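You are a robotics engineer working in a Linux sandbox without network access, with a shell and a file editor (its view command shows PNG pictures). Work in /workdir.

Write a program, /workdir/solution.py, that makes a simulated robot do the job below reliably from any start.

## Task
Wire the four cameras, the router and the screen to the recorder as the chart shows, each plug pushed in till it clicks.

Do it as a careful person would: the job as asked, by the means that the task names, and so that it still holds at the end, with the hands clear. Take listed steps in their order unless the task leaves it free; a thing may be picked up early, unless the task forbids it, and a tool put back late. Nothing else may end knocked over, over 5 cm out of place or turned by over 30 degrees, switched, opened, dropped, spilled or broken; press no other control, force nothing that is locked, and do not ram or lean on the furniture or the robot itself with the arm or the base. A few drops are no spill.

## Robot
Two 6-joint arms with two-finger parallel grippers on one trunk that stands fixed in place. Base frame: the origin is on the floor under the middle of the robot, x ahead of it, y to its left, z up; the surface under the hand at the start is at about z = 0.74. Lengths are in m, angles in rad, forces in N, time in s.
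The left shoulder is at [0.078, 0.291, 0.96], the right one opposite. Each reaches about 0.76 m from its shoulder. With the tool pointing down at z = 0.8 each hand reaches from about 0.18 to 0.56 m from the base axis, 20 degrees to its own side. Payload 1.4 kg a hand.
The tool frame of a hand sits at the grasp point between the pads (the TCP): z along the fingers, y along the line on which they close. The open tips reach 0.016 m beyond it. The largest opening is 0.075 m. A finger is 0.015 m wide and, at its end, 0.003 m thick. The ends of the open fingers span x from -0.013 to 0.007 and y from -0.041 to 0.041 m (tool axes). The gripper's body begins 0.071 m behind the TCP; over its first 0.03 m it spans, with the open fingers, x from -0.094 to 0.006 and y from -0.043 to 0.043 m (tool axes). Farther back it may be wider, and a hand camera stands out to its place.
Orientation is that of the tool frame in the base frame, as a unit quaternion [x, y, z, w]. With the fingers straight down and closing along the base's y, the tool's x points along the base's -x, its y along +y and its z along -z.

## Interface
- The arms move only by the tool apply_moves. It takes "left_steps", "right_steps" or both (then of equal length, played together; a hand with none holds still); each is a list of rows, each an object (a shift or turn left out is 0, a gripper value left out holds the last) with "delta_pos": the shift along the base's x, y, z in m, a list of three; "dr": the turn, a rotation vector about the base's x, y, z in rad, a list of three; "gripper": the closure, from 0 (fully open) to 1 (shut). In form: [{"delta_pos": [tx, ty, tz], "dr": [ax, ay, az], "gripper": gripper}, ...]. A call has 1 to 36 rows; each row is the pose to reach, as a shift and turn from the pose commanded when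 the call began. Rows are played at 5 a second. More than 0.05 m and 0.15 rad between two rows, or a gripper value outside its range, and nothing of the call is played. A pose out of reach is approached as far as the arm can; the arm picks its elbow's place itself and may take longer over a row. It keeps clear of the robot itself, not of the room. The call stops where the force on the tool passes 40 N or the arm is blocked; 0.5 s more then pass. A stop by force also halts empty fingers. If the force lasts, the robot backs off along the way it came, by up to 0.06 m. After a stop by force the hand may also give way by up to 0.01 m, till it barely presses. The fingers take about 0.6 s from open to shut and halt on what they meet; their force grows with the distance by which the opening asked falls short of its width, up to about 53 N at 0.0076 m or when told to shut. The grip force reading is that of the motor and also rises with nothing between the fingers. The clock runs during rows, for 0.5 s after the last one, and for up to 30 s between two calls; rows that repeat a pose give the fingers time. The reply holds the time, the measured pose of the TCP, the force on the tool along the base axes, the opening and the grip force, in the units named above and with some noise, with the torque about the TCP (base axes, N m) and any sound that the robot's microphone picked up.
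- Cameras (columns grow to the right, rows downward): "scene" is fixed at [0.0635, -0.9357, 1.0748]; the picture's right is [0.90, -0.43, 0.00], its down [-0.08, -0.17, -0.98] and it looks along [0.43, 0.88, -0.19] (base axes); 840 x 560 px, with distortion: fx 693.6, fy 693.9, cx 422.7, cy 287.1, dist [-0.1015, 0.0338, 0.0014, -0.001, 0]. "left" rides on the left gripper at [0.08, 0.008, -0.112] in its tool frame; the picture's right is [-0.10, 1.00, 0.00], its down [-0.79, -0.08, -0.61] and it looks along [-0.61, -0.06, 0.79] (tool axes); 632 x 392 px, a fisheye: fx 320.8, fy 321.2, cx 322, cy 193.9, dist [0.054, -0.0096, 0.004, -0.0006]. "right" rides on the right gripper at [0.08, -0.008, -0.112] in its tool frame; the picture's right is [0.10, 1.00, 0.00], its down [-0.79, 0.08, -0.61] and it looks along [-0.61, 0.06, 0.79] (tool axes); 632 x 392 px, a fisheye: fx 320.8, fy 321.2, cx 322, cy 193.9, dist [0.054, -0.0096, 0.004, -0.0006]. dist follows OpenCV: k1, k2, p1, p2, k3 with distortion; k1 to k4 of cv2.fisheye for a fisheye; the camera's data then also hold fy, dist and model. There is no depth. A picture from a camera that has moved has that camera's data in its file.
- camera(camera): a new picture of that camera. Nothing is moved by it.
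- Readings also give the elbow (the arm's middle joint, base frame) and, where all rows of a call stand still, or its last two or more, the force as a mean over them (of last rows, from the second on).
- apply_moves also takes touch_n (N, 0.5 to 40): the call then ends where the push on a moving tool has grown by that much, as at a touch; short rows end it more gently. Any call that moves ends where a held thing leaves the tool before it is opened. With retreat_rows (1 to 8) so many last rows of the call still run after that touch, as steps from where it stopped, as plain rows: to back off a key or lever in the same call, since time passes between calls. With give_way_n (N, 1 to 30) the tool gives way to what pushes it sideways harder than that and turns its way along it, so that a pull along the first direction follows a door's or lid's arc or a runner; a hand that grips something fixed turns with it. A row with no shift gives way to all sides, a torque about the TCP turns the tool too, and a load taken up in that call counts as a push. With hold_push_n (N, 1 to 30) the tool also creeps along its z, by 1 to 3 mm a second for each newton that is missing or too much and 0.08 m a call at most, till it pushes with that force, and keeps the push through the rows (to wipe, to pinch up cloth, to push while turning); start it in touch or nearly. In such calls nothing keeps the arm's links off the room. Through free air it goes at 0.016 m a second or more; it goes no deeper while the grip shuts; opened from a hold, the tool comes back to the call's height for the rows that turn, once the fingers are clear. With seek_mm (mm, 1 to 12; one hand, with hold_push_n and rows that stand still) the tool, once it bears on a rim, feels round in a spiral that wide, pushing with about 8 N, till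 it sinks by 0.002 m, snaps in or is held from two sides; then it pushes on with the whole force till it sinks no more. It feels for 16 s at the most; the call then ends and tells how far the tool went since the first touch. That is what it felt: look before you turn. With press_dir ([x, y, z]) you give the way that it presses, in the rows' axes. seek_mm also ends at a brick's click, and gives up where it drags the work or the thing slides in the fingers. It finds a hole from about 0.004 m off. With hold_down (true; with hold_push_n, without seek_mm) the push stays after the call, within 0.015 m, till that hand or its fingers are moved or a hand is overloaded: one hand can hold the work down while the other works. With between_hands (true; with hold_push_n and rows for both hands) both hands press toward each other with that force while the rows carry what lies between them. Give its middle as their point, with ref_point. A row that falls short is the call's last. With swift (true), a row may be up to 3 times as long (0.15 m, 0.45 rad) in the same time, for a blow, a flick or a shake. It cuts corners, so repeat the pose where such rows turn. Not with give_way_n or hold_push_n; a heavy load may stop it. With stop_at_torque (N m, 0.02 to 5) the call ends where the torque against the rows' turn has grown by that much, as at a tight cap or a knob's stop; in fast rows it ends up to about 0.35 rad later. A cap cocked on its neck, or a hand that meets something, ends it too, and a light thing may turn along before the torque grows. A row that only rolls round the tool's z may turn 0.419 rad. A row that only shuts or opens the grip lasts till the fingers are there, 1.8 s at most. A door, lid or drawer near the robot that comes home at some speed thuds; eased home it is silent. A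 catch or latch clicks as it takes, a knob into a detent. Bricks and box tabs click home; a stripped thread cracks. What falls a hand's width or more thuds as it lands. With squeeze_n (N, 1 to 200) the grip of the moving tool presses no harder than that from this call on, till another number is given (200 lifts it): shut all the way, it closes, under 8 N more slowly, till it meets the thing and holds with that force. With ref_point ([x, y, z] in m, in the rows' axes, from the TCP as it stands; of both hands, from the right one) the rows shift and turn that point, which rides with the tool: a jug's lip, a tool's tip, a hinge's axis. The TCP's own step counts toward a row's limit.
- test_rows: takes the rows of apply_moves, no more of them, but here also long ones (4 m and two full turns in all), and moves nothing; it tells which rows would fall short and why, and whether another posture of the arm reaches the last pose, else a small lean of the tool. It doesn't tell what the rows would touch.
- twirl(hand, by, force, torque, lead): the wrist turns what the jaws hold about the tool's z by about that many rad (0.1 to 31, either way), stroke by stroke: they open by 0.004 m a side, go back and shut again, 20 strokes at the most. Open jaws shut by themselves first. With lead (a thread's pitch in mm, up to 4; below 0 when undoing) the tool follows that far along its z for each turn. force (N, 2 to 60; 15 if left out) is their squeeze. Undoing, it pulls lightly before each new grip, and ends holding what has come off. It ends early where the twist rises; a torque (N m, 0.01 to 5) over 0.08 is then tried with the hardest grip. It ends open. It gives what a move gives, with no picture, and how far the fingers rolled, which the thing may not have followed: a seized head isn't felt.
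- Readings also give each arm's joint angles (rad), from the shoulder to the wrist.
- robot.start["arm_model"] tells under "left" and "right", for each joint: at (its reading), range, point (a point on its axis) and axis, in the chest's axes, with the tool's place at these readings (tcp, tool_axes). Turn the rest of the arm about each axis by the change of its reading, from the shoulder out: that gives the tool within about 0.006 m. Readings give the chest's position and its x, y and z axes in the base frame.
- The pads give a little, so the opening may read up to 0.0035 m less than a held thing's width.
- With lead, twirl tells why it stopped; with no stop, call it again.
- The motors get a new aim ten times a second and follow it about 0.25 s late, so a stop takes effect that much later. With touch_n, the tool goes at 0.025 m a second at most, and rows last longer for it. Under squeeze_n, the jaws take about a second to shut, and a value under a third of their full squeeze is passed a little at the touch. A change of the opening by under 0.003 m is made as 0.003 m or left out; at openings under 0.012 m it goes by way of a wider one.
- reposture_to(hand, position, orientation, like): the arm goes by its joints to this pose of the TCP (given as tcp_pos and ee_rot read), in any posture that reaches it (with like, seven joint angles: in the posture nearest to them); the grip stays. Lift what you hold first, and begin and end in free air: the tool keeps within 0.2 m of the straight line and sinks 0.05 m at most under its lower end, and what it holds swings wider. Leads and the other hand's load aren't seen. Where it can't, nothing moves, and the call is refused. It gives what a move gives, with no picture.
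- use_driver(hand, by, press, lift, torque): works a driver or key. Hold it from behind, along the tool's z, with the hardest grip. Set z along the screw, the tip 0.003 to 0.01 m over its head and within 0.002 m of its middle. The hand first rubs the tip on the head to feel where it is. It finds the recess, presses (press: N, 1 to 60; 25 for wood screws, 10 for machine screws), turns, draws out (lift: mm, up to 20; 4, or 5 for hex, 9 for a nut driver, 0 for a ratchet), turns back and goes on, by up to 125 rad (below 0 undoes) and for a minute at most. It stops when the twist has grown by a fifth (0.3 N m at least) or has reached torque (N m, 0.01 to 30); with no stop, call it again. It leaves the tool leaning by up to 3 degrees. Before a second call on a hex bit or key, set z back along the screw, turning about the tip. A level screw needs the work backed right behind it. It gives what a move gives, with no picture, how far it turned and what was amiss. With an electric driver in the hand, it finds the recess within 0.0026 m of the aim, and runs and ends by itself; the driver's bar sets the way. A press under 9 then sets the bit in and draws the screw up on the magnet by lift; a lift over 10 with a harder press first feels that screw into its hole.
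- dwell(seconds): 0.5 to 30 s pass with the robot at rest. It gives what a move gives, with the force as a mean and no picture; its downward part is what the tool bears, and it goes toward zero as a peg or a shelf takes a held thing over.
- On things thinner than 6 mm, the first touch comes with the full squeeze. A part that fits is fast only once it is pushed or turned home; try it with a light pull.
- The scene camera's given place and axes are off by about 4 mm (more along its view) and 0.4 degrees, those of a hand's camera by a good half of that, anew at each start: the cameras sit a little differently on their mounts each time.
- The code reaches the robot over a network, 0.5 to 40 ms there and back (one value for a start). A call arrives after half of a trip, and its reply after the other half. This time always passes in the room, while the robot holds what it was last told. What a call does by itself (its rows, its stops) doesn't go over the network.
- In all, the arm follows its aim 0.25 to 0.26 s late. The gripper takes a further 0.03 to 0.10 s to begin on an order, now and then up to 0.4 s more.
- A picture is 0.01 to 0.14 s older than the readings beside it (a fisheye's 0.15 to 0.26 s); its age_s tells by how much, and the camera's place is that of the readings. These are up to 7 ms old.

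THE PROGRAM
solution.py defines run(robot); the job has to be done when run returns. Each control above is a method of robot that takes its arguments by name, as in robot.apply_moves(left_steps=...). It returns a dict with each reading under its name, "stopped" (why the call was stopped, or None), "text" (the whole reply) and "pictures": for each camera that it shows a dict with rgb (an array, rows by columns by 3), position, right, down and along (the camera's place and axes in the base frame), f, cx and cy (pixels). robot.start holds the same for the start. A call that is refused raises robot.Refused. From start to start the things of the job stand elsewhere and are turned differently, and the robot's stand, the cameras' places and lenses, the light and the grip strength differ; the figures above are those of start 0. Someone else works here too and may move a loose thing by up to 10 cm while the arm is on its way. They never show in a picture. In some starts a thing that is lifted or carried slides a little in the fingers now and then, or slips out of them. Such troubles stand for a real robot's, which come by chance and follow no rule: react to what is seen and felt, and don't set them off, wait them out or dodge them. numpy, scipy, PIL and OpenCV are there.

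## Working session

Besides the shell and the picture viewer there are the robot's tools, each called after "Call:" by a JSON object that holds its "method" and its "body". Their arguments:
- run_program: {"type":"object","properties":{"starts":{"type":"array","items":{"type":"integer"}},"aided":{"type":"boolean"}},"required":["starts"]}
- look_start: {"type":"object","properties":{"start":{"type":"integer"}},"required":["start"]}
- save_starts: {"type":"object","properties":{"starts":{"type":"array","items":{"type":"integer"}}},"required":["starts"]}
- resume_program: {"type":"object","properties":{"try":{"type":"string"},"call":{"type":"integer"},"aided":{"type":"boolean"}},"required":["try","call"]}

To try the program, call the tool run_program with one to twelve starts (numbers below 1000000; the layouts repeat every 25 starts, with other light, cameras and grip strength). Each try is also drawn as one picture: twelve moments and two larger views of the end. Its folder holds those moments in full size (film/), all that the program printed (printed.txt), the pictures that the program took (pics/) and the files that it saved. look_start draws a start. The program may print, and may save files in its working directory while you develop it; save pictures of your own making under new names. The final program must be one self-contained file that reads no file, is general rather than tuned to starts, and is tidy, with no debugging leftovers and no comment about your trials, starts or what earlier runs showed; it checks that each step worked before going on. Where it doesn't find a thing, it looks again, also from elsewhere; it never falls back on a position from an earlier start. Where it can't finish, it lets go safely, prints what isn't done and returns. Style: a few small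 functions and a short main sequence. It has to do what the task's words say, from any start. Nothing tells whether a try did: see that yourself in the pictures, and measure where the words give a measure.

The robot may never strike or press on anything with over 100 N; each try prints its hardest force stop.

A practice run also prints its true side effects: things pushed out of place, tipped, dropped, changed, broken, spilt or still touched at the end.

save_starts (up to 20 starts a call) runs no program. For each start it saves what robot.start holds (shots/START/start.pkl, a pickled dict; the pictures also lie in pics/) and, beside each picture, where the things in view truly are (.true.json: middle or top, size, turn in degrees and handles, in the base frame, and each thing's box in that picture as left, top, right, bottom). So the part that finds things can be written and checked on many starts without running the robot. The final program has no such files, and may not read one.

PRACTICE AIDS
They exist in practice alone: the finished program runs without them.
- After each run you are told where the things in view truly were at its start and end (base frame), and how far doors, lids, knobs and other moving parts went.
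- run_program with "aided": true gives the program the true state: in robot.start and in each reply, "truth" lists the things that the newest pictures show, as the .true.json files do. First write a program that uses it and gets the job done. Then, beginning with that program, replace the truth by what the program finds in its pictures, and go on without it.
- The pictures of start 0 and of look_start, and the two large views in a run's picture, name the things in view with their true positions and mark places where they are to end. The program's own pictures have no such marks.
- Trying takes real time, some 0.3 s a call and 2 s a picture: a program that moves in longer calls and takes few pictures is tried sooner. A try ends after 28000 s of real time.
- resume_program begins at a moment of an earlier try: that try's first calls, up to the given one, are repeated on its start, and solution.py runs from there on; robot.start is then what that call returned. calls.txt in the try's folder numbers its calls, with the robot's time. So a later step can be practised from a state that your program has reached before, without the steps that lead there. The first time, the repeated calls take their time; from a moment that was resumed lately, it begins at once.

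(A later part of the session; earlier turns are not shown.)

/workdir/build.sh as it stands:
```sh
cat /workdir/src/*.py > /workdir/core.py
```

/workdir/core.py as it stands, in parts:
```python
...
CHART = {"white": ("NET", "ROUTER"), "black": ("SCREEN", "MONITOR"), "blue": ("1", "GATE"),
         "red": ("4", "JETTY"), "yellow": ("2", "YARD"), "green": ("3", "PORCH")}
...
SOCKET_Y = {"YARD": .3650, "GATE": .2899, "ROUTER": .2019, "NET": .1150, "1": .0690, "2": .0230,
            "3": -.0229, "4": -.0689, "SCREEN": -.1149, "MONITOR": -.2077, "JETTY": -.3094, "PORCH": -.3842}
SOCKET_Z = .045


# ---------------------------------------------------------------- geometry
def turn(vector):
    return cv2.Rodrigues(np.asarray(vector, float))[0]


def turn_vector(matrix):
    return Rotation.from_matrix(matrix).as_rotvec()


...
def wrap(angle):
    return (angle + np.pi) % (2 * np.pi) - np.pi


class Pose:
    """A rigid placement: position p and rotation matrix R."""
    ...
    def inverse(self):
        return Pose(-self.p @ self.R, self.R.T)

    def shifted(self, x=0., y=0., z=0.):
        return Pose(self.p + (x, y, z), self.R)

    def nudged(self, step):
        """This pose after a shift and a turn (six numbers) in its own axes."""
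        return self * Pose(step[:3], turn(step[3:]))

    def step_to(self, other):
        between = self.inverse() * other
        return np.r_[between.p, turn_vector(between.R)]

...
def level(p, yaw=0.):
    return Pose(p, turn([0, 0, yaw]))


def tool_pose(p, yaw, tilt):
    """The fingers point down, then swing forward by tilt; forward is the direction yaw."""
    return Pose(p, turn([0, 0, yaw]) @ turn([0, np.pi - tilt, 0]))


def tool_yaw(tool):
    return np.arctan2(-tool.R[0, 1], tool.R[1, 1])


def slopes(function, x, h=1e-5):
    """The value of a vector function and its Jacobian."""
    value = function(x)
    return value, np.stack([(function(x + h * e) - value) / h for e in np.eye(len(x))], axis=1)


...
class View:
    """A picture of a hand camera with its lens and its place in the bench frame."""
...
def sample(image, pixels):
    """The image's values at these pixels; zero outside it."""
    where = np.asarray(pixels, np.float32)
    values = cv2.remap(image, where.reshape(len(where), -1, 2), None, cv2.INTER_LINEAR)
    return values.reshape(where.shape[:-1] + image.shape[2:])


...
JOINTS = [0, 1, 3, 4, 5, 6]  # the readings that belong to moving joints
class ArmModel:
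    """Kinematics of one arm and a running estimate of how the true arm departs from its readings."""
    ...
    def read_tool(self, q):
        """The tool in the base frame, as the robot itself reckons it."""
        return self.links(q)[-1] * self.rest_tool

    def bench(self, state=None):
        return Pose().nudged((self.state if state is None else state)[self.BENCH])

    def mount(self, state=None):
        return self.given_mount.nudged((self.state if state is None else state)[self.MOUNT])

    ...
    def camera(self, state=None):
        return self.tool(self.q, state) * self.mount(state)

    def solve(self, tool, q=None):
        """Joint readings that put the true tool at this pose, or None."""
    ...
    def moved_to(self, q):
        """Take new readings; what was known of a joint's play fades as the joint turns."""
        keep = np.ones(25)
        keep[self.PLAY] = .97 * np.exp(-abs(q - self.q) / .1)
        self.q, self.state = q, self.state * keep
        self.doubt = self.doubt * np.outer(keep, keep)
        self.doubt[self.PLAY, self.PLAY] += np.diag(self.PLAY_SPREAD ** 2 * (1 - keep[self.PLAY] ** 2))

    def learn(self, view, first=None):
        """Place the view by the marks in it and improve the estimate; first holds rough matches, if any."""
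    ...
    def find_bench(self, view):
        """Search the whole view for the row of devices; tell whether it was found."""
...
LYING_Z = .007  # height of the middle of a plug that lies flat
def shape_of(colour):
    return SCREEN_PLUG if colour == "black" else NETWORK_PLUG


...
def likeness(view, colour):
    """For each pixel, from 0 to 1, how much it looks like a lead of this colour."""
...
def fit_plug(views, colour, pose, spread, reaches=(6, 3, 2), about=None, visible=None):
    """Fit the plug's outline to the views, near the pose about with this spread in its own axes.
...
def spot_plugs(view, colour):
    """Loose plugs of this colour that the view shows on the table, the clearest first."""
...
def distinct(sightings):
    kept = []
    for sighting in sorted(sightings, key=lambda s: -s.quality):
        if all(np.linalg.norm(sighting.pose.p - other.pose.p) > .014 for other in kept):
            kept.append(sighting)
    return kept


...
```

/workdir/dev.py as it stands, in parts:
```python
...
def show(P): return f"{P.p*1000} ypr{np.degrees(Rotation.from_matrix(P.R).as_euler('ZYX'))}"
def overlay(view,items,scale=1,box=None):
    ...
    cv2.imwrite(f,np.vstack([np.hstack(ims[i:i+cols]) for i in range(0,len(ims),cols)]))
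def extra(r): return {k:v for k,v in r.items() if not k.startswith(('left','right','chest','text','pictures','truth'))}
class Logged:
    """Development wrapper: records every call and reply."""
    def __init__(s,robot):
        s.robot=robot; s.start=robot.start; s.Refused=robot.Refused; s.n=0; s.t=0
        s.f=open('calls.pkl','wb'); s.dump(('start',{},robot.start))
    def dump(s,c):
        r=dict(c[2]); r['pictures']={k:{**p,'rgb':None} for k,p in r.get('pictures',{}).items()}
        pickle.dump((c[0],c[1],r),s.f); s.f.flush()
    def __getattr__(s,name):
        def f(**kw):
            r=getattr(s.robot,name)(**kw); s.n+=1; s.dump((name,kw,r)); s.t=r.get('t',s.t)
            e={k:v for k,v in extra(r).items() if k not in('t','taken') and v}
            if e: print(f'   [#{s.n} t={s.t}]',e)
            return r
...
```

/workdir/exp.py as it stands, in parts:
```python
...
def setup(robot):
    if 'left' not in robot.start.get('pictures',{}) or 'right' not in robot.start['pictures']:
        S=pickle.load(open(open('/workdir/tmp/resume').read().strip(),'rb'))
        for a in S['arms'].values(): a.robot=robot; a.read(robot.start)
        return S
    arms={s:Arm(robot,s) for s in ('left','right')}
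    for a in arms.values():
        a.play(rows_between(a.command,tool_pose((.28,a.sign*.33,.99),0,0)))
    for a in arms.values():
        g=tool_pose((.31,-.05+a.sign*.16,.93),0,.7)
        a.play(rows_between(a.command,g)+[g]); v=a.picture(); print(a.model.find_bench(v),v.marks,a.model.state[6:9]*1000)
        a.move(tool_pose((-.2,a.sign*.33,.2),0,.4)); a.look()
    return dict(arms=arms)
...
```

View /workdir/tmp/a.png

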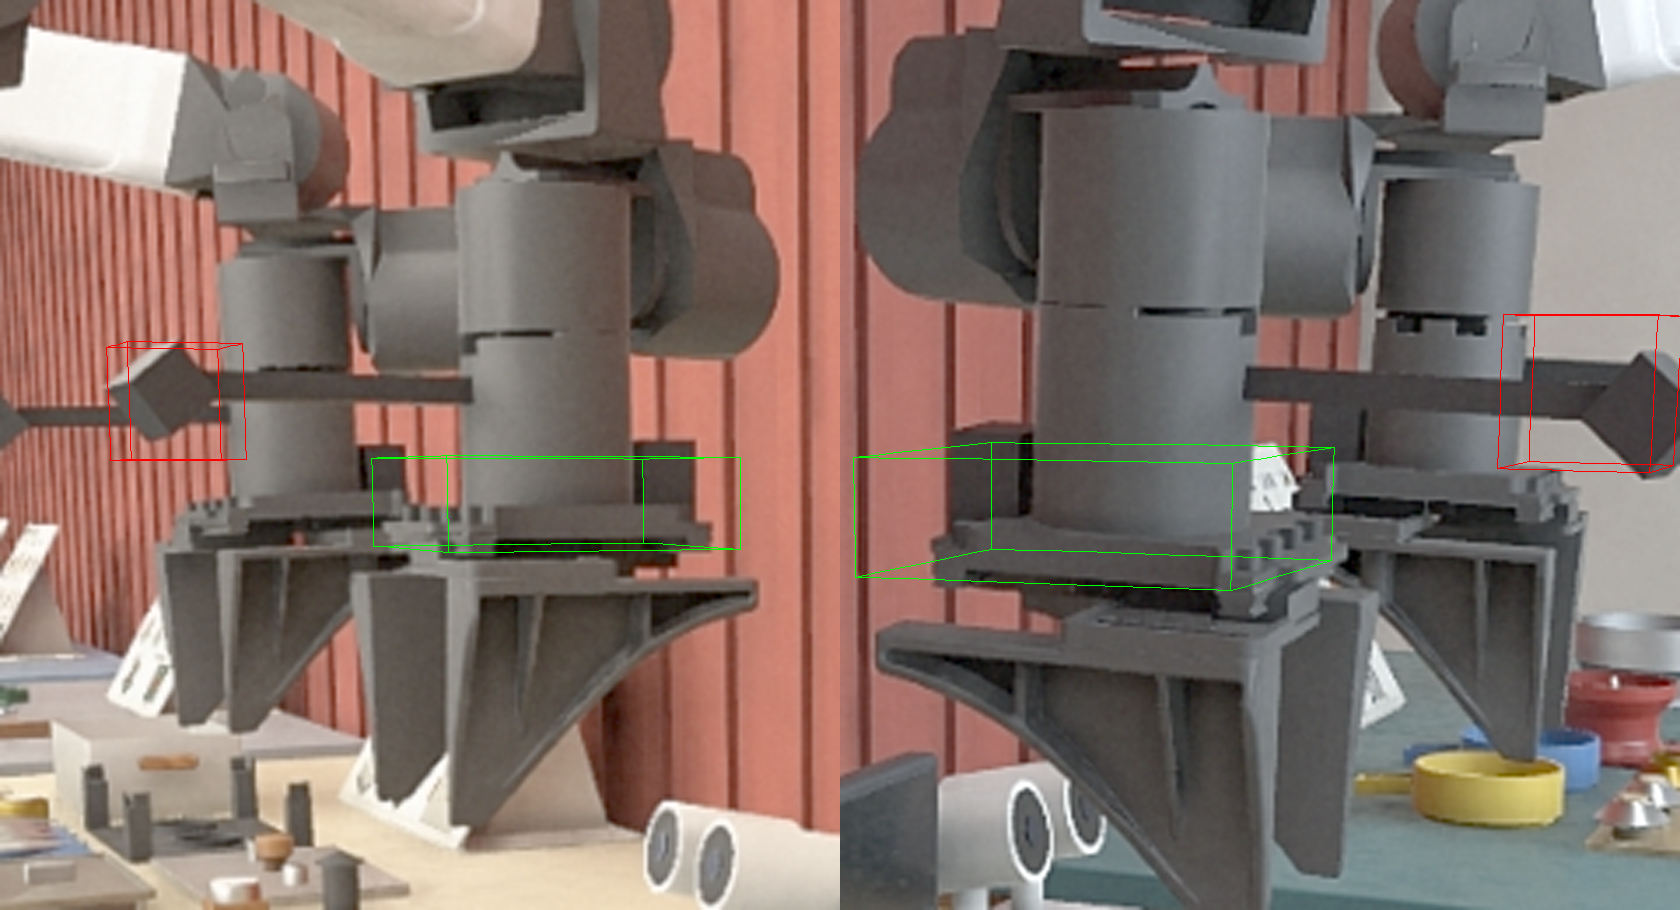

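```bash
cd /workdir && cp -r src tmp/src_old && cat > src/50_arm.py <<'E'
# ---------------------------------------------------------------- moving an arm

def rows_between(a, b):
    """Poses from a to b, each no farther from the last than a row may be."""
    step = a.step_to(b)
    count = int(max(np.linalg.norm(step[:3]) / .049, np.linalg.norm(step[3:]) / .14)) + 1
    return [a.nudged(step * k / count) for k in range(1, count + 1)]


class Arm:
    """One arm, moved by true poses in the bench frame."""

    STIFFNESS = np.array([80, 80, 80, 10, 10, 10])       # N m for each rad that a motor lags its aim
    GIVE = np.array([.11, .11, .11, .022, .04, .02])     # how far a link yields for each rad of that lag
    BACKLASH = np.array([.002, 0, 0, 0, .001, .001])
    LAG = np.array([.0065, .017, .009, .002, .008, .008])  # how far friction holds a moving link back

    def __init__(self, robot, side):
        self.robot, self.side = robot, side
        self.sign = 1 if side == "left" else -1
        self.model = ArmModel(robot.start, side)
        self.aim = self.motors = self.model.q
        self.slack = np.zeros(6)
        self.lags = np.array([-self.LAG, self.LAG])
        self.read(robot.start)

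    def read(self, reply):
        motors = np.array(reply[self.side + "_joint angles"])[JOINTS]
        position, J = slopes(lambda angles: self.model.read_tool(angles).p, motors)
        motors += J.T @ np.linalg.solve(J @ J.T + .02 * np.eye(3), reply[self.side + "_tcp_pos"] - position)
        if reply.get("stopped"):
            self.aim = motors
        self.slack = np.clip(self.slack + motors - self.motors, -self.BACKLASH, self.BACKLASH)
        self.model.moved_to(motors - self.slack - self.GIVE * (self.aim - motors))
        self.motors, self.opening, self.reply = motors, reply[self.side + "_width"], reply

    @property
    def tool(self):
        return self.model.tool(self.model.q)

    def leeway(self, tool):
        return self.model.leeway(self.model.solve(tool))

    def picture(self):
        picture = self.robot.camera(camera=self.side)["pictures"][self.side]
        return View(picture, self.model.camera(), self.model.mount(), self.opening)

    def look(self):
        view = self.picture()
        self.model.learn(view)
        return view

    def play(self, aims, opening=None):
        """Send the motors through these joint angles; tell whether nothing stopped them."""
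        poses = [self.model.read_tool(self.aim)]
        for aim in aims:
            poses += rows_between(poses[-1], self.model.read_tool(aim))
        grip = {} if opening is None else {"gripper": 1 - opening / WIDE_OPEN}
        for first in range(0, len(poses) - 1, 36):
            start, *later = poses[first:first + 37]
            rows = [{"delta_pos": (pose.p - start.p).tolist(), "dr": turn_vector(pose.R @ start.R.T).tolist(), **grip}
                    for pose in later]
            reply = self.robot.apply_moves(**{self.side + "_steps": rows})
            if reply["stopped"]:
                break
        self.aim = aims[-1]
        self.read(reply)
        return not reply["stopped"]

    def set_fingers(self, opening):
        self.play([self.aim] * 3, opening)

    def lead(self, run):
        """How far the aim has to be ahead of joints that turn this way."""
        return np.where(run > 0, self.lags[1], self.lags[0]) * np.minimum(abs(run) / .003, 1)

    def move(self, *path, opening=None, stride=.035):
        """Go through these poses in straight lines; tell whether the arm got there."""
        aims, q, last = [], self.model.q, self.tool
        for goal in path:
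            step = last.step_to(goal)
            count = int(np.ceil(max(np.linalg.norm(step[:3]) / stride, np.linalg.norm(step[3:]) / .12)))
            for k in range(1, count + 1):
                ahead = self.model.solve(last.nudged(step * k / count), q)
                if self.model.leeway(ahead) < 0:
                    return False
                aims.append(ahead + self.lead(ahead - q))
                q = ahead
            last = goal
        return self.play(aims + (aims[-1:] or [self.aim]), opening)

    def creep(self, goal, run_up):
        """Come to a pose finely: every joint ends on a slow, steady turn, and its lag is noted."""
        q = self.model.solve(goal, self.model.q)
        run = q - self.model.solve(goal.shifted(*run_up), q)
        run = np.copysign(np.maximum(abs(run), .016), run)
        end = q + self.lead(run)
        if self.play([q - run + self.lead(-run)] * 2 + [end - share * run for share in np.linspace(1, 0, 8)] + [end]):
            noted = (run > 0).astype(int), np.arange(6)
            self.lags[noted] += .8 * np.clip(q - self.model.q, -.01, .01)

    def strain(self, point):
        """The lag of the motors that makes this point of the tool push along x with one newton."""
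        return slopes(lambda q: self.model.tool(q)(point), self.model.q)[1][0] / self.STIFFNESS


# ---------------------------------------------------------------- keeping clear

# Boxes (lowest and highest corner) round the devices, what stands on them and the chart behind them.
FIXTURES = [((0, -.43, 0), (.3, .41, .075)), ((.013, .15, 0), (.3, .41, .165)), ((.013, -.43, 0), (.3, -.14, .18)),
            ((.14, -.43, 0), (.3, .41, .45))]


@lru_cache(None)
def hand_points(opening):
    """Points all over the fingers, the gripper's body and its camera, in the tool frame."""
    points = list(product(np.linspace(-.094, .006, 7), np.linspace(-.043, .043, 7), (-.071, -.101)))
    points += product((-.075, -.045, -.015), (-.03, 0, .03), (-.13, -.16, -.2))
    points += product((.068, .085, .1), (-.022, 0, .022), (-.102, -.118, -.134))
    for z in np.linspace(.016, -.064, 11):
        front = np.interp(-z, (-.016, 0, .035, .057), (-.004, -.013, -.048, -.094))
        thickness = np.interp(-z, (-.016, .056), (.003, .026))
        for share, side, outer in product(np.linspace(0, 1, 6), (-1, 1), (0, 1)):
            points.append((.006 + share * (front - .006), side * (opening / 2 + outer * thickness * (1 - .6 * share)), z))
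    return np.array(points)


class Cell:
    """Both arms and the sockets that they have filled."""

    def __init__(self, robot):
        self.arms = [Arm(robot, side) for side in ("left", "right")]
        self.filled = set()
        self.busy = None

    def clearance(self, tool, opening):
        """The least distance from the hand to the devices and to the plugs in them."""
        plugs = [((-.042, SOCKET_Y[name] - .01, .038), (0, SOCKET_Y[name] + .01, .052)) for name in self.filled]
        boxes = np.array(FIXTURES + plugs)
        points = tool(hand_points(round(opening, 3)))[:, None]
        return np.maximum(boxes[:, 0] - points, points - boxes[:, 1]).max(axis=2).min()

    def aloft(self, tool):
        """The nearest pose above and before this one from which the hand can travel freely."""
        tool = Pose((min(tool.p[0], -.08), tool.p[1], max(tool.p[2], .085)), tool.R)
        while tool(hand_points(WIDE_OPEN))[:, 0].max() > -.005:
            tool = tool.shifted(x=-.01)
        return tool

    def travel(self, arm, *path, opening=None):
        """Bring a hand over everything on the table to the path's first pose and along it."""
        if self.busy is not arm:
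            self.park()
        self.busy = arm
        start, end = self.aloft(arm.tool), self.aloft(path[0])
        angles = arm.model.solve(end)
        if angles is None:
            return False
        middle = self.aloft(Pose((start.p + end.p) / 2, arm.model.tool((arm.model.q + angles) / 2).R))
        up, over = (Pose((*low.p[:2], high.p[2]), low.R) for low, high in ((arm.tool, start), (path[0], end)))
        return arm.move(up, start, middle, end, over, *path, opening=opening)

    def park(self):
        """Take the arm that has been working out of the other's way."""
        if self.busy:
            self.travel(self.busy, self.busy.model.bench().inverse() * parked(self.busy))
        self.busy = None


def parked(arm):
    """A pose in the base frame where a hand is clear of everything."""
    return tool_pose((.3, arm.sign * .4, .97), arm.sign * .3, .2)


def find_devices(cell, arm):
    """Let an arm find the row of devices and learn its own errors; tell whether it did."""
    for x, y, tilt in ((.31, .16, .7), (.28, .1, .8), (.33, .22, .6), (.26, .2, .9)):
        arm.move(arm.model.bench().inverse() * tool_pose((x, arm.sign * y - .05, .93), 0, tilt))
        if arm.model.find_bench(arm.picture()):
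            cell.busy = arm
            for y, yaw in ((.1, -.8), (.22, .5)):
                arm.move(tool_pose((-.14, arm.sign * y, .12), arm.sign * yaw, .6))
                arm.look()
            cell.park()
            return True
    return False


E
python3 - <<'E'
s=open('/workdir/src/10_geometry.py').read()
s=s.replace("SOCKET_Z = .045\n","SOCKET_Z = .045\nWIDE_OPEN = .075\n")
open('/workdir/src/10_geometry.py','w').write(s)
E
cat > src/60_pick.py <<'E'
# ---------------------------------------------------------------- finding and taking a plug

class Setback(Exception):
    """A step did not work; the plug has to be looked for anew."""


def survey(cell, colour, wanted, skip):
    """Look over the table, from one place after another, till this many loose plugs of the lead are seen."""
    spots = sorted(product((-.17, -.23, -.29), (-.3, -.18, -.06, .06, .18, .3)),
                   key=lambda spot: np.linalg.norm((spot - cell.last_seen[colour] + (.08, 0)) * (2, 1)))
    sightings = []
    for count, (x, y) in enumerate(spots[skip % 4:] + spots[:skip % 4]):
        arm = cell.busy if cell.busy and abs(y) < .1 else cell.arms[y < 0]
        if cell.travel(arm, tool_pose((x, y, .14), 0, .3), opening=WIDE_OPEN):
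            sightings = distinct(sightings + spot_plugs(arm.look(), colour))
        if sum(s.quality > .7 for s in sightings) >= wanted or (sightings and count >= 3):
            break
    if not sightings:
        raise Setback("no loose plug is in sight")
    cell.last_seen[colour] = sightings[0].pose.p[:2]
    return sightings[:wanted]


def plug_for(socket, colour, sightings):
    """Of a lead's loose plugs, the one that reaches this socket without looping the lead."""
    forward = sum(s.pose.R[:, 0] for s in sightings)
    from_right = sorted(sightings, key=lambda s: np.cross(forward, s.pose.p)[2])
    return from_right[-1] if socket == max(CHART[colour], key=SOCKET_Y.get) else from_right[0]


def clutter(view, points, but=None):
    """For points on the table, how surely a lead lies there; a half where the view doesn't tell."""
    pixels = view.pixels(points)
    leads = np.max([sample(likeness(view, colour), pixels) for colour in CHART if colour != but], axis=0)
    return np.where(sample(view.clear, pixels) > .5, leads, .5)


def at_socket(socket, colour, depth):
    """The pose of a plug whose nose is this deep in the socket."""
    shape = shape_of(colour)
    return Pose((depth - shape.nose - shape.half[0], SOCKET_Y[socket], SOCKET_Z))


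def can_plug_in(cell, arm, grip, colour, socket, margin):
    """Whether this arm, with its tool placed so on the plug, can bring the plug home."""
    home, before = (at_socket(socket, colour, depth) * grip for depth in (shape_of(colour).nose, -.05))
    return cell.clearance(home, .026) > margin and min(arm.leeway(home), arm.leeway(before)) > .1


def unrolled(plug):
    return Pose(plug.p, level(plug.p, plug.heading).R @ turn([0, -np.arcsin(plug.R[2, 0]), 0]))


@dataclass
class Grasp:
    arm: Arm
    grip: Pose       # the tool in the plug's frame
    lean: float      # roll of the hand about the plug, to keep off the devices
    opening: float

    def tool(self, plug, above=0.):
        """The tool at the lying plug, or this far back along its way in."""
        leaning = unrolled(plug) * Pose(R=turn([self.lean, 0, 0]))
        tool = leaning * self.grip
        sunk = tool(hand_points(self.opening))[:, 2].min() - .001
        return tool.shifted(*above * leaning.R[:, 2]).shifted(z=max(0, -sunk))


def finger_clutter(sighting, colour, along, opening):
    """How much lies where the fingertips would come down and close, at this place along the plug."""
    across = np.arange(shape_of(colour).half[1] + .004, opening / 2 + .006, .0015)
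    spots = [(along + x, side * y, -.003) for x in np.linspace(-.008, .008, 9) for y in across for side in (-1, 1)]
    return clutter(sighting.view, level(sighting.pose.p, sighting.pose.heading)(spots)).sum() / 100


def grasps(cell, sighting, colour, socket, dice):
    """Ways to take the plug, each with its cost; those that need no second grip come cheapest."""
    plug, width = sighting.pose, 2 * shape_of(colour).half[1]
    places = [(6 * finger_clutter(sighting, colour, along, width + gap) + 50 * abs(along + .002) - 40 * gap + dice(),
               along, width + gap) for along in (-.002, -.008, .003, .009) for gap in (.018, .012, .008)]
    for arm, yaw, tilt, lean in product(cell.arms, (0, np.pi), (.75, .55, .3, 0, -.3), (0, -.2, .2, -.4, .4)):
        hand = tool_pose((0, 0, 0), yaw, tilt) * Pose((0, 0, -.012))
        rough = Grasp(arm, hand, lean, width).tool(plug)
        leeway = min(arm.leeway(rough), arm.leeway(cell.aloft(rough)))
        if leeway < .06:
            continue
        for cost, along, opening in sorted(places):
            grasp = Grasp(arm, hand.shifted(x=along), lean, opening)
            room = min(cell.clearance(grasp.tool(plug, above), opening) for above in (0, .02, .04, .06))
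            if room > .003:
                direct = can_plug_in(cell, arm, grasp.grip, colour, socket, .003)
                yield (cost + 5 * (not direct) + 1.5 * abs(tilt - .75) + 2 * abs(lean) + yaw / 2 + dice()
                       + 8 * max(0, .2 - leeway) + 100 * max(0, .008 - room)), grasp
                break


def best_grasp(cell, sighting, colour, socket, attempt):
    """The cheapest grasp; after failed attempts chance has a say, so that others get their turn."""
    chance = np.random.default_rng(attempt)
    options = list(grasps(cell, sighting, colour, socket, lambda: .15 * attempt * chance.normal()))
    if not options:
        raise Setback("no hand can get at the plug")
    return min(options, key=lambda option: option[0])[1]


def look_closely(cell, grasp, sighting, colour):
    """See the plug again from right above it."""
    plug = sighting.pose
    above = tool_pose((*plug.p[:2], .09), tool_yaw(grasp.tool(plug)), .25)
    for view_point in (above, grasp.tool(plug)):
        if cell.travel(grasp.arm, cell.aloft(view_point), opening=.06):
            break
    again = [s for s in spot_plugs(grasp.arm.look(), colour) if np.linalg.norm(s.pose.p - plug.p) < .018]
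    if not again:
        raise Setback("the plug is not where it was seen")
    return again[0]


def take(cell, sighting, colour, socket, attempt):
    """Grip the plug and lift it."""
    sighting = look_closely(cell, best_grasp(cell, sighting, colour, socket, attempt), sighting, colour)
    grasp = best_grasp(cell, sighting, colour, socket, attempt)
    arm, plug = grasp.arm, sighting.pose
    if not cell.travel(arm, grasp.tool(plug, .06), grasp.tool(plug, .025), opening=grasp.opening):
        raise Setback("the way to the plug is barred")
    refined, found = fit_plug([sighting.view, arm.look()], colour, plug, (.004, .004, .003, .1, .1, .1), (5, 3, 2))
    plug = refined if found > .45 else plug
    arm.move(grasp.tool(plug, .014), grasp.tool(plug), stride=.005)
    arm.set_fingers(0)
    held = Held(arm, colour, grasp.grip, arm.tool.inverse()(plug.p))
    if not held.gripped():
        arm.set_fingers(max(grasp.opening, arm.opening + .006))
    arm.move(grasp.tool(plug, .06), stride=.015)
    if not held.gripped():
        raise Setback("the fingers did not close on the plug alone")
    return held


class Held:
    """A plug between the fingers, and where it sits there."""

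    def __init__(self, arm, colour, grip, place):
        self.arm, self.colour, self.shape = arm, colour, shape_of(colour)
        self.in_camera = arm.model.mount().inverse() * Pose(place * (1, 0, 1), grip.R.T)

    @property
    def grip(self):
        return (self.arm.model.mount() * self.in_camera).inverse()

    @property
    def nose(self):
        """The tip of the nose in the tool frame."""
        return self.grip.inverse()((self.shape.half[0] + self.shape.nose, 0, 0))

    def gripped(self):
        squeeze = self.arm.reply[self.arm.side + "_grasp_force"]
        return squeeze > 15 and .0095 < self.arm.opening < 2 * self.shape.half[1] + .003

    def on_edge(self):
        return self.arm.opening < 2 * self.shape.half[2] + .0005

    def measure(self, view):
        """See where the plug sits in the fingers; tell whether it was seen well."""
        plug, found = fit_plug([view], self.colour, view.pose * self.in_camera, (.0015, .003, .003, .02, .12, .02),
                               (10, 5, 3, 2), visible=lambda points, normals, boot: np.ones(len(points), bool))
        if found > .55:
            self.in_camera = view.pose.inverse() * plug
        return found > .55


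def lay_down(cell, held, socket, view, near):
    """Lay the plug on a bare spot near this one, turned so that a hand can take it on to the socket."""
    arm, options = held.arm, []
    footprint = [(x, y, .003) for x in np.arange(-.03, .031, .004) for y in np.arange(-.024, .025, .004)]
    heading = (arm.tool * held.grip.inverse()).heading
    for x, y, yaw in product(np.arange(-.25, -.08, .015), np.arange(-.15, .151, .015), np.arange(-2.4, 2.5, .4)):
        cost = 12 * clutter(view, level((x, y, 0), yaw)(footprint), held.colour).mean()
        options.append((cost + 10 * np.hypot(x - near[0], y - near[1]) + .4 * abs(wrap(yaw - heading))
                        + 3 * max(0, abs(yaw) - .8), x, y, yaw))
    rolls = (.9, -.9) if held.on_edge() else (0,)
    for (_, x, y, yaw), roll in product(sorted(options), rolls):
        grasp, plug = Grasp(arm, held.grip, roll, round(arm.opening + .014, 3)), level((x, y, LYING_Z + .001), yaw)
        if min(arm.leeway(grasp.tool(plug, above)) for above in (0, .07)) > .1 \
                and cell.clearance(grasp.tool(plug), grasp.opening) > .01:
            cell.travel(arm, grasp.tool(plug, .02))
            arm.move(grasp.tool(plug), stride=.006)
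            cell.last_seen[held.colour] = plug.p[:2]
            break
    arm.set_fingers(arm.opening + .014)
    arm.move(arm.tool.shifted(z=.04), stride=.012)


E
cat > src/70_insert.py <<'E'
# ---------------------------------------------------------------- plugging in

def nose_error(held, socket):
    """Where the nose is, from the middle of the socket's mouth."""
    return held.arm.tool(held.nose) - (0, SOCKET_Y[socket], SOCKET_Z)


def inspect(cell, held):
    """Hold the plug against the bare table and see how it sits in the fingers."""
    arm = held.arm
    x, y, _ = arm.tool.p
    cell.travel(arm, tool_pose((min(x, -.13), y, .085), tool_yaw(arm.tool) / 2, .3))
    if not held.gripped():
        raise Setback("the plug slipped out of the fingers")
    held.measure(arm.look())


def line_up(held, socket):
    """Bring the nose to just before the socket's mouth."""
    arm = held.arm
    for _ in range(4):
        arm.creep(at_socket(socket, held.colour, -.004) * held.grip, (-.016, 0, 0))
        if not held.gripped():
            raise Setback("the plug slipped out of the fingers")
        held.measure(arm.look())
        if np.linalg.norm(nose_error(held, socket)[1:]) < .001:
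            break


def enter(held, socket, offset):
    """Feed the nose into the socket with a light push; tell whether it went in."""
    arm, error = held.arm, nose_error(held, socket)
    aims = []
    for depth in (-.002, 0, .002, .004, .006, .008):
        q = arm.model.solve(arm.tool.shifted(*(depth, *offset) - error), arm.model.q)
        aims.append(arm.aim + q - arm.model.q)
    strain = arm.strain(held.nose)
    arm.play(aims + [aims[-1] + force * strain for force in (1, 2, 3, 3)])
    arm.look()
    return nose_error(held, socket)[0] > .003


def press_home(held, socket):
    """Push straight and ever harder till the plug clicks; tell whether it did."""
    arm = held.arm
    q = arm.model.solve(at_socket(socket, held.colour, held.shape.nose) * held.grip, arm.model.q)
    home, strain = q + arm.lead(q - arm.model.q), arm.strain(held.nose)
    clicked, force = "snap" in arm.reply.get("heard", ""), 3
    while not clicked and force < 30:
        force += 3
        if not arm.play([home + (force - less) * strain for less in (2, 1, 0)]):
            return "snap" in arm.reply.get("heard", "")
        clicked = "snap" in arm.reply.get("heard", "")
    rest = arm.model.q
    arm.play([rest + less * strain for less in np.linspace(force, 0, 6)[1:]])
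    return clicked


def plug_in(cell, held, socket):
    """Carry the plug to its socket, push it home and let go; tell whether it clicked."""
    arm = held.arm
    cell.travel(arm, at_socket(socket, held.colour, -.025) * held.grip)
    held.measure(arm.look())
    for offset in ((0, 0), (0, .0015), (0, -.0015), (.0015, 0), (-.0015, 0)):
        line_up(held, socket)
        if enter(held, socket, offset) and press_home(held, socket):
            arm.look()
            arm.set_fingers(arm.opening + .012)
            arm.move(arm.tool.shifted(x=-.015, z=.035), stride=.012)
            cell.filled.add(socket)
            arm.look()
            return True
        arm.move(at_socket(socket, held.colour, -.008) * held.grip, stride=.004)
    return False


E
cat > src/80_main.py <<'E'
# ---------------------------------------------------------------- the job

def connect(cell, colour, socket, stage_at=None):
    """Plug a loose end of the lead into this socket; with stage_at, only lay it ready near that spot."""
    for attempt in range(8):
        try:
            loose = len(set(CHART[colour]) - cell.filled)
            sighting = plug_for(socket, colour, survey(cell, colour, loose, attempt // 2))
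            held = take(cell, sighting, colour, socket, attempt)
            inspect(cell, held)
            if not stage_at and not held.on_edge() and can_plug_in(cell, held.arm, held.grip, colour, socket, 0) \
                    and plug_in(cell, held, socket):
                return
            lay_down(cell, held, socket, sighting.view, stage_at or (-.14, SOCKET_Y[socket] / 8))
            if stage_at:
                return
        except Setback as setback:
            print(f"{colour} lead to {socket}: {setback}")


def run(robot):
    cell = Cell(robot)
    for arm in cell.arms:
        arm.move(arm.model.bench().inverse() * parked(arm))
    if all(find_devices(cell, arm) for arm in cell.arms):
        for step in STEPS:
            connect(cell, *step)
        cell.park()
    for socket in sorted(set(SOCKET_Y) - cell.filled):
        print(f"not done: no plug is home in {socket}")


STEPS = [("white", "ROUTER"), ("white", "NET"), ("black", "MONITOR"), ("black", "SCREEN"), ("yellow", "2"),
         ("yellow", "YARD", (-.21, 0)), ("red", "4"), ("red", "JETTY"), ("yellow", "YARD"),
         ("blue", "GATE"), ("blue", "1"), ("green", "PORCH"), ("green", "3")]
E
python3 - <<'E'
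s=open('/workdir/src/50_arm.py').read()
s=s.replace("""        self.busy = None

    def clearance""","""        self.busy = None
        self.last_seen = dict(white=(-.07, .08), black=(-.07, -.08), red=(-.15, .08), yellow=(-.15, -.08), blue=(-.23, .08), green=(-.23, -.08))
        self.last_seen = {k: np.array(v) for k, v in self.last_seen.items()}

    def clearance""")
open('/workdir/src/50_arm.py','w').write(s)
E
cat > trace.py <<'E'
"""Development tracing: wraps functions of core, logs, saves overlays and resume states."""
import sys,os,pickle,time,functools,json
from dev import *
import core
R=[None]; LAST=[None]; CELL=[None]
def log(*a): print(f'[{R[0].n+R[0].n0:4d} {R[0].t:6.1f}]',*a)
def snap(tag,view,items,box=None,scale=1):
    os.makedirs('dbg',exist_ok=True); im=overlay(view,items,scale,box); cv2.putText(im,f'{R[0].n+R[0].n0} {tag}',(3,14),0,.5,(0,255,0),1)
    cv2.imwrite(f'dbg/{R[0].n+R[0].n0:04d}_{tag}.jpg',im,[1,92])
def after(owner,name):
    def deco(g):
        f=getattr(owner,name,None)
        if f is None: return
        @functools.wraps(f)
        def w(*a,**k):
            r=f(*a,**k)
            try: g(r,*a,**k)
            except Exception as e: print('trace error',name,repr(e))
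            return r
        setattr(owner,name,w)
    return deco
exec(open('/workdir/hooks.py').read())
def save(cell,i):
    for a in cell.arms: a.robot=None; a.reply={k:v for k,v in a.reply.items() if k!='pictures'}
    pickle.dump((cell,i),open(f'state_{R[0].moved+R[0].n0}.pkl','wb'))
    for a in cell.arms: a.robot=R[0]
def main(robot,body=None):
    sys.stdout=open('out.txt','w',buffering=1); robot=R[0]=Logged(robot); robot.n0=0; t0=time.time()
    f=core.connect; count=[0]; depth=[0]
    def connect(cell,*a,**k):
        CELL[0]=cell; save(cell,count[0]); log('=====',count[0],a,k,'resume at',robot.moved+robot.n0); count[0]+=1; return f(cell,*a,**k)
    core.connect=connect
    if not {'left','right'}<=set(robot.start.get('pictures',{})):
        p=open('/workdir/tmp/resume').read().split(); cell,i=pickle.load(open(p[0],'rb')); robot.n0=int(p[0].split('_')[-1][:-4]); count[0]=i
        for a in cell.arms: a.robot=robot; a.read(robot.start)
        if body: body(cell)
        else:
            for step in core.STEPS[i:i+int(p[1]) if len(p)>1 else None]: core.connect(cell,*step)
    else: core.run(robot)
    log('END real %.0f cpu %.0f'%(time.time()-t0,time.process_time()),'missing',set(SOCKET_Y)-CELL[0].filled if CELL[0] else '?')
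E
mv trace.py tracer.py
cat > hooks.py <<'E'
@after(core.Arm,'look')
def _(v,arm):
    LAST[0]=v; os.makedirs('views',exist_ok=True)
    pickle.dump(dict(side=arm.side,pose=(v.pose.p,v.pose.R),mount=(v.mount.p,v.mount.R),opening=v.opening,marks=v.marks,focal=v.focal,centre=v.centre,lens=v.lens,png=cv2.imencode('.png',v.rgb)[1]),open(f'views/{R[0].n+R[0].n0:04d}.pkl','wb'))
@after(core,'find_devices')
def _(r,cell,arm): log('devices',arm.side,r,arm.model.state[:9]*1000)
@after(core,'spot_plugs')
def _(r,v,col):
    log('spot',col,'marks',v.marks,[f'{s.pose.p*1000} {np.degrees(s.pose.heading):.0f} q{s.quality:.2f}' for s in r]); snap('spot_'+col,v,[(col,s.pose,'%.2f'%s.quality) for s in r])
@after(core,'best_grasp')
def _(g,cell,s,col,*a): log('grasp',g.arm.side,'grip',g.grip.p*1000,'tilt %.2f'%np.arcsin(g.grip.R[0,2]),'rev',g.grip.R[1,1]<0,'lean',g.lean,'open %.3f'%g.opening,'leeway %.2f room %.3f'%(g.arm.leeway(g.tool(s.pose)),cell.clearance(g.tool(s.pose),g.opening)))
FIT=[None]
@after(core,'fit_plug')
def _(r,views,col,*a,**k):
    FIT[0]=r
    if len(views)>1: log('refined',show(r[0]),'%.2f'%r[1],'marks',views[-1].marks); snap('hover_'+col,views[-1],[(col,r[0],'%.2f'%r[1])],(r[0].p,(200,130)),2)
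@after(core.Held,'__init__')
def _(r,h,*a): log('shut',h.arm.opening,h.arm.reply[h.arm.side+'_grasp_force'],'grip',gs(h.grip))
def gs(g): return show(Pose(g.p,g.R@tool_pose((0,0,0),0,.75).R.T))
@after(core.Held,'measure')
def _(r,h,v,*a):
    log('measure',r,'%.2f'%FIT[0][1],'marks',v.marks,'w',h.arm.opening,'grip',gs(FIT[0][0].inverse()*v.tool),'nose',h.arm.tool(h.nose)*1000); snap('held_'+h.colour,v,[(h.colour,FIT[0][0],'%.2f'%FIT[0][1])],(v.tool([0,0,.012]),(100,100)),3)
@after(core,'enter')
def _(r,h,s,o): log('enter',r,o,nose_error(h,s)*1000,h.arm.reply[h.arm.side+'_ft_force'])
@after(core,'press_home')
def _(r,h,s): log('press',r,nose_error(h,s)*1000)
@after(core,'plug_in')
def _(r,cell,h,s):
    log('PLUGGED' if r else 'FAILED',s); P=at_socket(s,h.colour,h.shape.nose); snap('home_'+h.colour,LAST[0],[(h.colour,P,'')],(P.p,(100,100)),3)
@after(core,'lay_down')
def _(r,cell,h,*a): log('laid',show(h.arm.tool*h.grip.inverse()))
@after(core.Arm,'move')
def _(r,arm,*p,**k):
    if not r: log('move failed',arm.side,show(p[-1]))
@after(core.Arm,'play')
def _(r,arm,*p,**k):
    lag=arm.aim-arm.motors
    if abs(lag).max()>.1: log('   strain',(lag*1000).round(),arm.reply[arm.side+'_ft_force'],'tcp',arm.tool.p*1000)
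E
python3 - <<'E'
s=open('/workdir/dev.py').read()
s=s.replace("s.n=0; s.t=0","s.n=0; s.t=0; s.moved=0; s.n0=0")
s=s.replace("s.t=r.get('t',s.t)\n","s.t=r.get('t',s.t)\n            if name!='camera': s.moved=s.n\n")
s=s.replace("if k not in('t','taken') and v}","if k not in('t','taken','stops so far') and not k.startswith('stopped in') and v}")
s=s.replace("[#{s.n} t","[#{s.n+s.n0} t")
s+='''def load_view(run,n):
    d=pickle.load(open(f'/workdir/runs/{run}/views/{n:04d}.pkl','rb'))
    v=View(dict(rgb=cv2.imdecode(d['png'],1),f=d['focal'][0],fy=d['focal'][1],cx=d['centre'][0],cy=d['centre'][1],dist=d['lens']),Pose(*d['pose']),Pose(*d['mount']),d['opening']); v.marks=d['marks']; v.side=d['side']
    return v
'''
open('/workdir/dev.py','w').write(s)
E
cat > solution.py <<'E'
import sys; sys.path.insert(0,'/workdir')
import tracer
def run(robot): tracer.main(robot)
E
sh build.sh; python3 -c "
import tracer,pickle,time
from dev import *
class Rb: start=pickle.load(open('shots/9/start.pkl','rb'))
c=Cell(Rb); a=c.arms[1]; print(a.model.limits*10)
t=time.time(); print(a.leeway(tool_pose((-.1,0,.02),1.5,.75)),time.time()-t)
t=time.time(); print(a.leeway(tool_pose((-.1,0.5,.02),-1.5,.75)),time.time()-t)
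t=time.time(); print(c.clearance(tool_pose((-.1,0.5,.02),-1.5,.75),.03),time.time()-t)
for b in c.arms: print(b.leeway(b.model.bench().inverse()*parked(b)), [ (s,can_plug_in(c,b,(tool_pose((-.002,0,0),0,.75)*Pose((0,0,-.012))),'red',s,.003)) for s in SOCKET_Y])
"
```

```text
[[-25.8 -15.4   0.3 -15.4   0.3 -20.6]
 [ 30.2  20.6  30.5  15.4  31.1  20.6]]
0.9108918841725817 0.0016779899597167969
-1.0 0.0068166255950927734
0.0716964562579897 0.0009291172027587891
0.44037288898139737 [('YARD', np.True_), ('GATE', np.True_), ('ROUTER', np.True_), ('NET', np.True_), ('1', np.True_), ('2', np.True_), ('3', np.True_), ('4', np.True_), ('SCREEN', False), ('MONITOR', False), ('JETTY', False), ('PORCH', False)]
0.44065135888860785 [('YARD', False), ('GATE', False), ('ROUTER', np.True_), ('NET', np.True_), ('1', np.True_), ('2', np.True_), ('3', np.True_), ('4', np.True_), ('SCREEN', np.True_), ('MONITOR', np.True_), ('JETTY', np.True_), ('PORCH', np.True_)]
```

Call:
{"method": "run_program", "body": {"starts": [9,0,4]}}

```text
start 9: the program ran to its end; ended at 1872 s after 1185 calls; force stops 2, the hardest at 53 N; side effects: none; picture: runs/012_start9/film.png
truly, at the start (base frame, m): blue lead middle [0.356, 0.192, 0.743]; blue plug middle [0.304, 0.05, 0.746], turned 167.0 degrees; blue plug middle [0.343, 0.042, 0.746], turned 167.0 degrees; yellow lead middle [0.4, -0.244, 0.743]; yellow plug middle [0.384, -0.093, 0.746], turned 1.0 degrees; yellow plug middle [0.424, -0.097, 0.746], turned -2.0 degrees; green lead middle [0.279, -0.3, 0.743]; green plug middle [0.306, -0.151, 0.746], turned -18.0 degrees; green plug middle [0.344, -0.164, 0.746], turned -18.0 degrees; red lead middle [0.417, 0.163, 0.743]; red plug middle [0.384, 0.016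, 0.746], turned 175.0 degrees; red plug middle [0.424, 0.012, 0.746], turned 175.0 degrees; white lead middle [0.503, 0.137, 0.743]; white plug middle [0.472, -0.006, 0.746], turned 166.0 degrees; white plug middle [0.511, -0.015, 0.746], turned 166.0 degrees; black lead middle [0.467, -0.244, 0.743]
truly, at the end (base frame, m): blue lead middle [0.399, 0.144, 0.759]; blue plug middle [0.536, 0.029, 0.785], turned -91.0 degrees; blue plug middle [0.536, 0.249, 0.785], turned -89.0 degrees; yellow lead middle [0.399, -0.257, 0.744]; yellow plug middle [0.399, -0.111, 0.746], turned -27.0 degrees; yellow plug middle [0.512, -0.136, 0.749], turned -18.0 degrees; green lead middle [0.426, -0.243, 0.762]; green plug middle [0.536, -0.064, 0.785], turned -89.0 degrees; green plug middle [0.536, -0.424, 0.785], turned -92.0 degrees; red lead middle [0.409, 0.167, 0.743]; red plug middle [0.385, 0.02, 0.746], turned -180.0 degrees; red plug middle [0.402, 0.016, 0.746], turned 170.0 degrees; white lead middle [0.395, 0.139, 0.756]; white plug middle [0.536, 0.075, 0.785], turned 89.0 degrees; white plug middle [0.374, -0.023, 0.746], turned 11.0 degrees; black lead middle [0.498, -0.367, 0.775]

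start 0: the program ran to its end; ended at 1295 s after 876 calls; force stops 7, the hardest at 40 N; side effects: none; picture: runs/012_start0/film.png
truly, at the start (base frame, m): blue lead middle [0.384, 0.187, 0.744]; blue plug middle [0.29, 0.068, 0.746], turned 152.0 degrees; blue plug middle [0.319, 0.052, 0.747], turned 147.0 degrees; yellow lead middle [0.401, -0.243, 0.743]; yellow plug middle [0.384, -0.092, 0.746], turned 0.0 degrees; yellow plug middle [0.424, -0.094, 0.746], turned -2.0 degrees; green lead middle [0.215, -0.191, 0.73]; green plug middle [0.288, -0.061, 0.747], turned -37.0 degrees; green plug middle [0.319, -0.085, 0.746], turned -38.0 degrees; red lead middle [0.4, 0.15, 0.745]; red plug middle [0.375, 0.003, 0.746], turned 179.0 degrees; red plug middle [0.414, -0.002, 0.746], turned 179.0 degrees; white lead middle [0.503, 0.187, 0.744]; white plug middle [0.455, 0.048, 0.746], turned 163.0 degrees; white plug middle [0.493, 0.036, 0.746], turned 163.0 degrees; black lead middle [0.462, -0.288, 0.744]
truly, at the end (base frame, m): blue lead middle [0.341, -0.012, 0.744]; blue plug middle [0.261, -0.137, 0.747], turned 99.0 degrees; yellow lead middle [0.404, 0.026, 0.752]; yellow plug middle [0.483, -0.086, 0.751], turned -156.0 degrees; yellow plug middle [0.536, -0.017, 0.785], turned -91.0 degrees; green lead middle [0.247, -0.152, 0.741]; green plug middle [0.285, -0.03, 0.746], turned -46.0 degrees; green plug middle [0.328, -0.009, 0.747], turned -22.0 degrees; red lead middle [0.409, -0.198, 0.76]; red plug middle [0.536, -0.35, 0.785], turned -91.0 degrees; red plug middle [0.536, -0.109, 0.785], turned -90.0 degrees; white lead middle [0.34, -0.015, 0.746]; white plug middle [0.465, 0.045, 0.747], turned -60.0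 degrees; white plug middle [0.473, 0.01, 0.748], turned -125.0 degrees; black lead middle [0.391, -0.203, 0.757]; black plug middle [0.534, -0.155, 0.784], turned -90.0 degrees

start 4: the program ran to its end; ended at 1249 s after 880 calls; force stops 9, the hardest at 60 N; side effects: none; picture: runs/012_start4/film.png
truly, at the start (base frame, m): blue lead middle [0.346, 0.153, 0.744]; blue plug middle [0.254, 0.035, 0.746], turned 155.0 degrees; blue plug middle [0.281, 0.017, 0.747], turned 147.0 degrees; yellow lead middle [0.371, -0.301, 0.743]; yellow plug middle [0.332, -0.157, 0.746], turned 6.0 degrees; yellow plug middle [0.373, -0.149, 0.746], turned 3.0 degrees; green lead middle [0.302, -0.29, 0.743]; green plug middle [0.245, -0.147, 0.746], turned 19.0 degrees; green plug middle [0.282, -0.144, 0.746], turned 15.0 degrees; red lead middle [0.356, 0.112, 0.745]; red plug middle [0.334, -0.036, 0.746], turned -180.0 degrees; red plug middle [0.374, -0.039, 0.746], turned 178.0 degrees; white lead middle [0.461, 0.129, 0.744]; white plug middle [0.423, -0.011, 0.746], turned 163.0 degrees; white plug middle [0.461, -0.023, 0.746], turned 163.0 degrees; black lead middle [0.446, -0.371, 0.743]
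truly, at the end (base frame, m): blue lead middle [0.341, 0.152, 0.743]; blue plug middle [0.251, 0.036, 0.746], turned 151.0 degrees; blue plug middle [0.262, 0.022, 0.747], turned 144.0 degrees; yellow lead middle [0.346, -0.168, 0.751]; yellow plug middle [0.255, -0.04, 0.746], turned 4.0 degrees; yellow plug middle [0.486, -0.067, 0.785], turned -90.0 degrees; green lead middle [0.301, -0.29, 0.743]; green plug middle [0.245, -0.147, 0.746], turned 19.0 degrees; green plug middle [0.281, -0.143, 0.746], turned 14.0 degrees; red lead middle [0.316, -0.015, 0.745]; red plug middle [0.361, -0.136, 0.747], turned -137.0 degrees; red plug middle [0.345, -0.171, 0.746], turned -167.0 degrees; white lead middle [0.355, 0.101, 0.756]; white plug middle [0.484, 0.111, 0.786], turned -87.0 degrees; white plug middle [0.361, -0.065, 0.747], turned 20.0 degrees; black lead middle [0.345, -0.259, 0.762]
```

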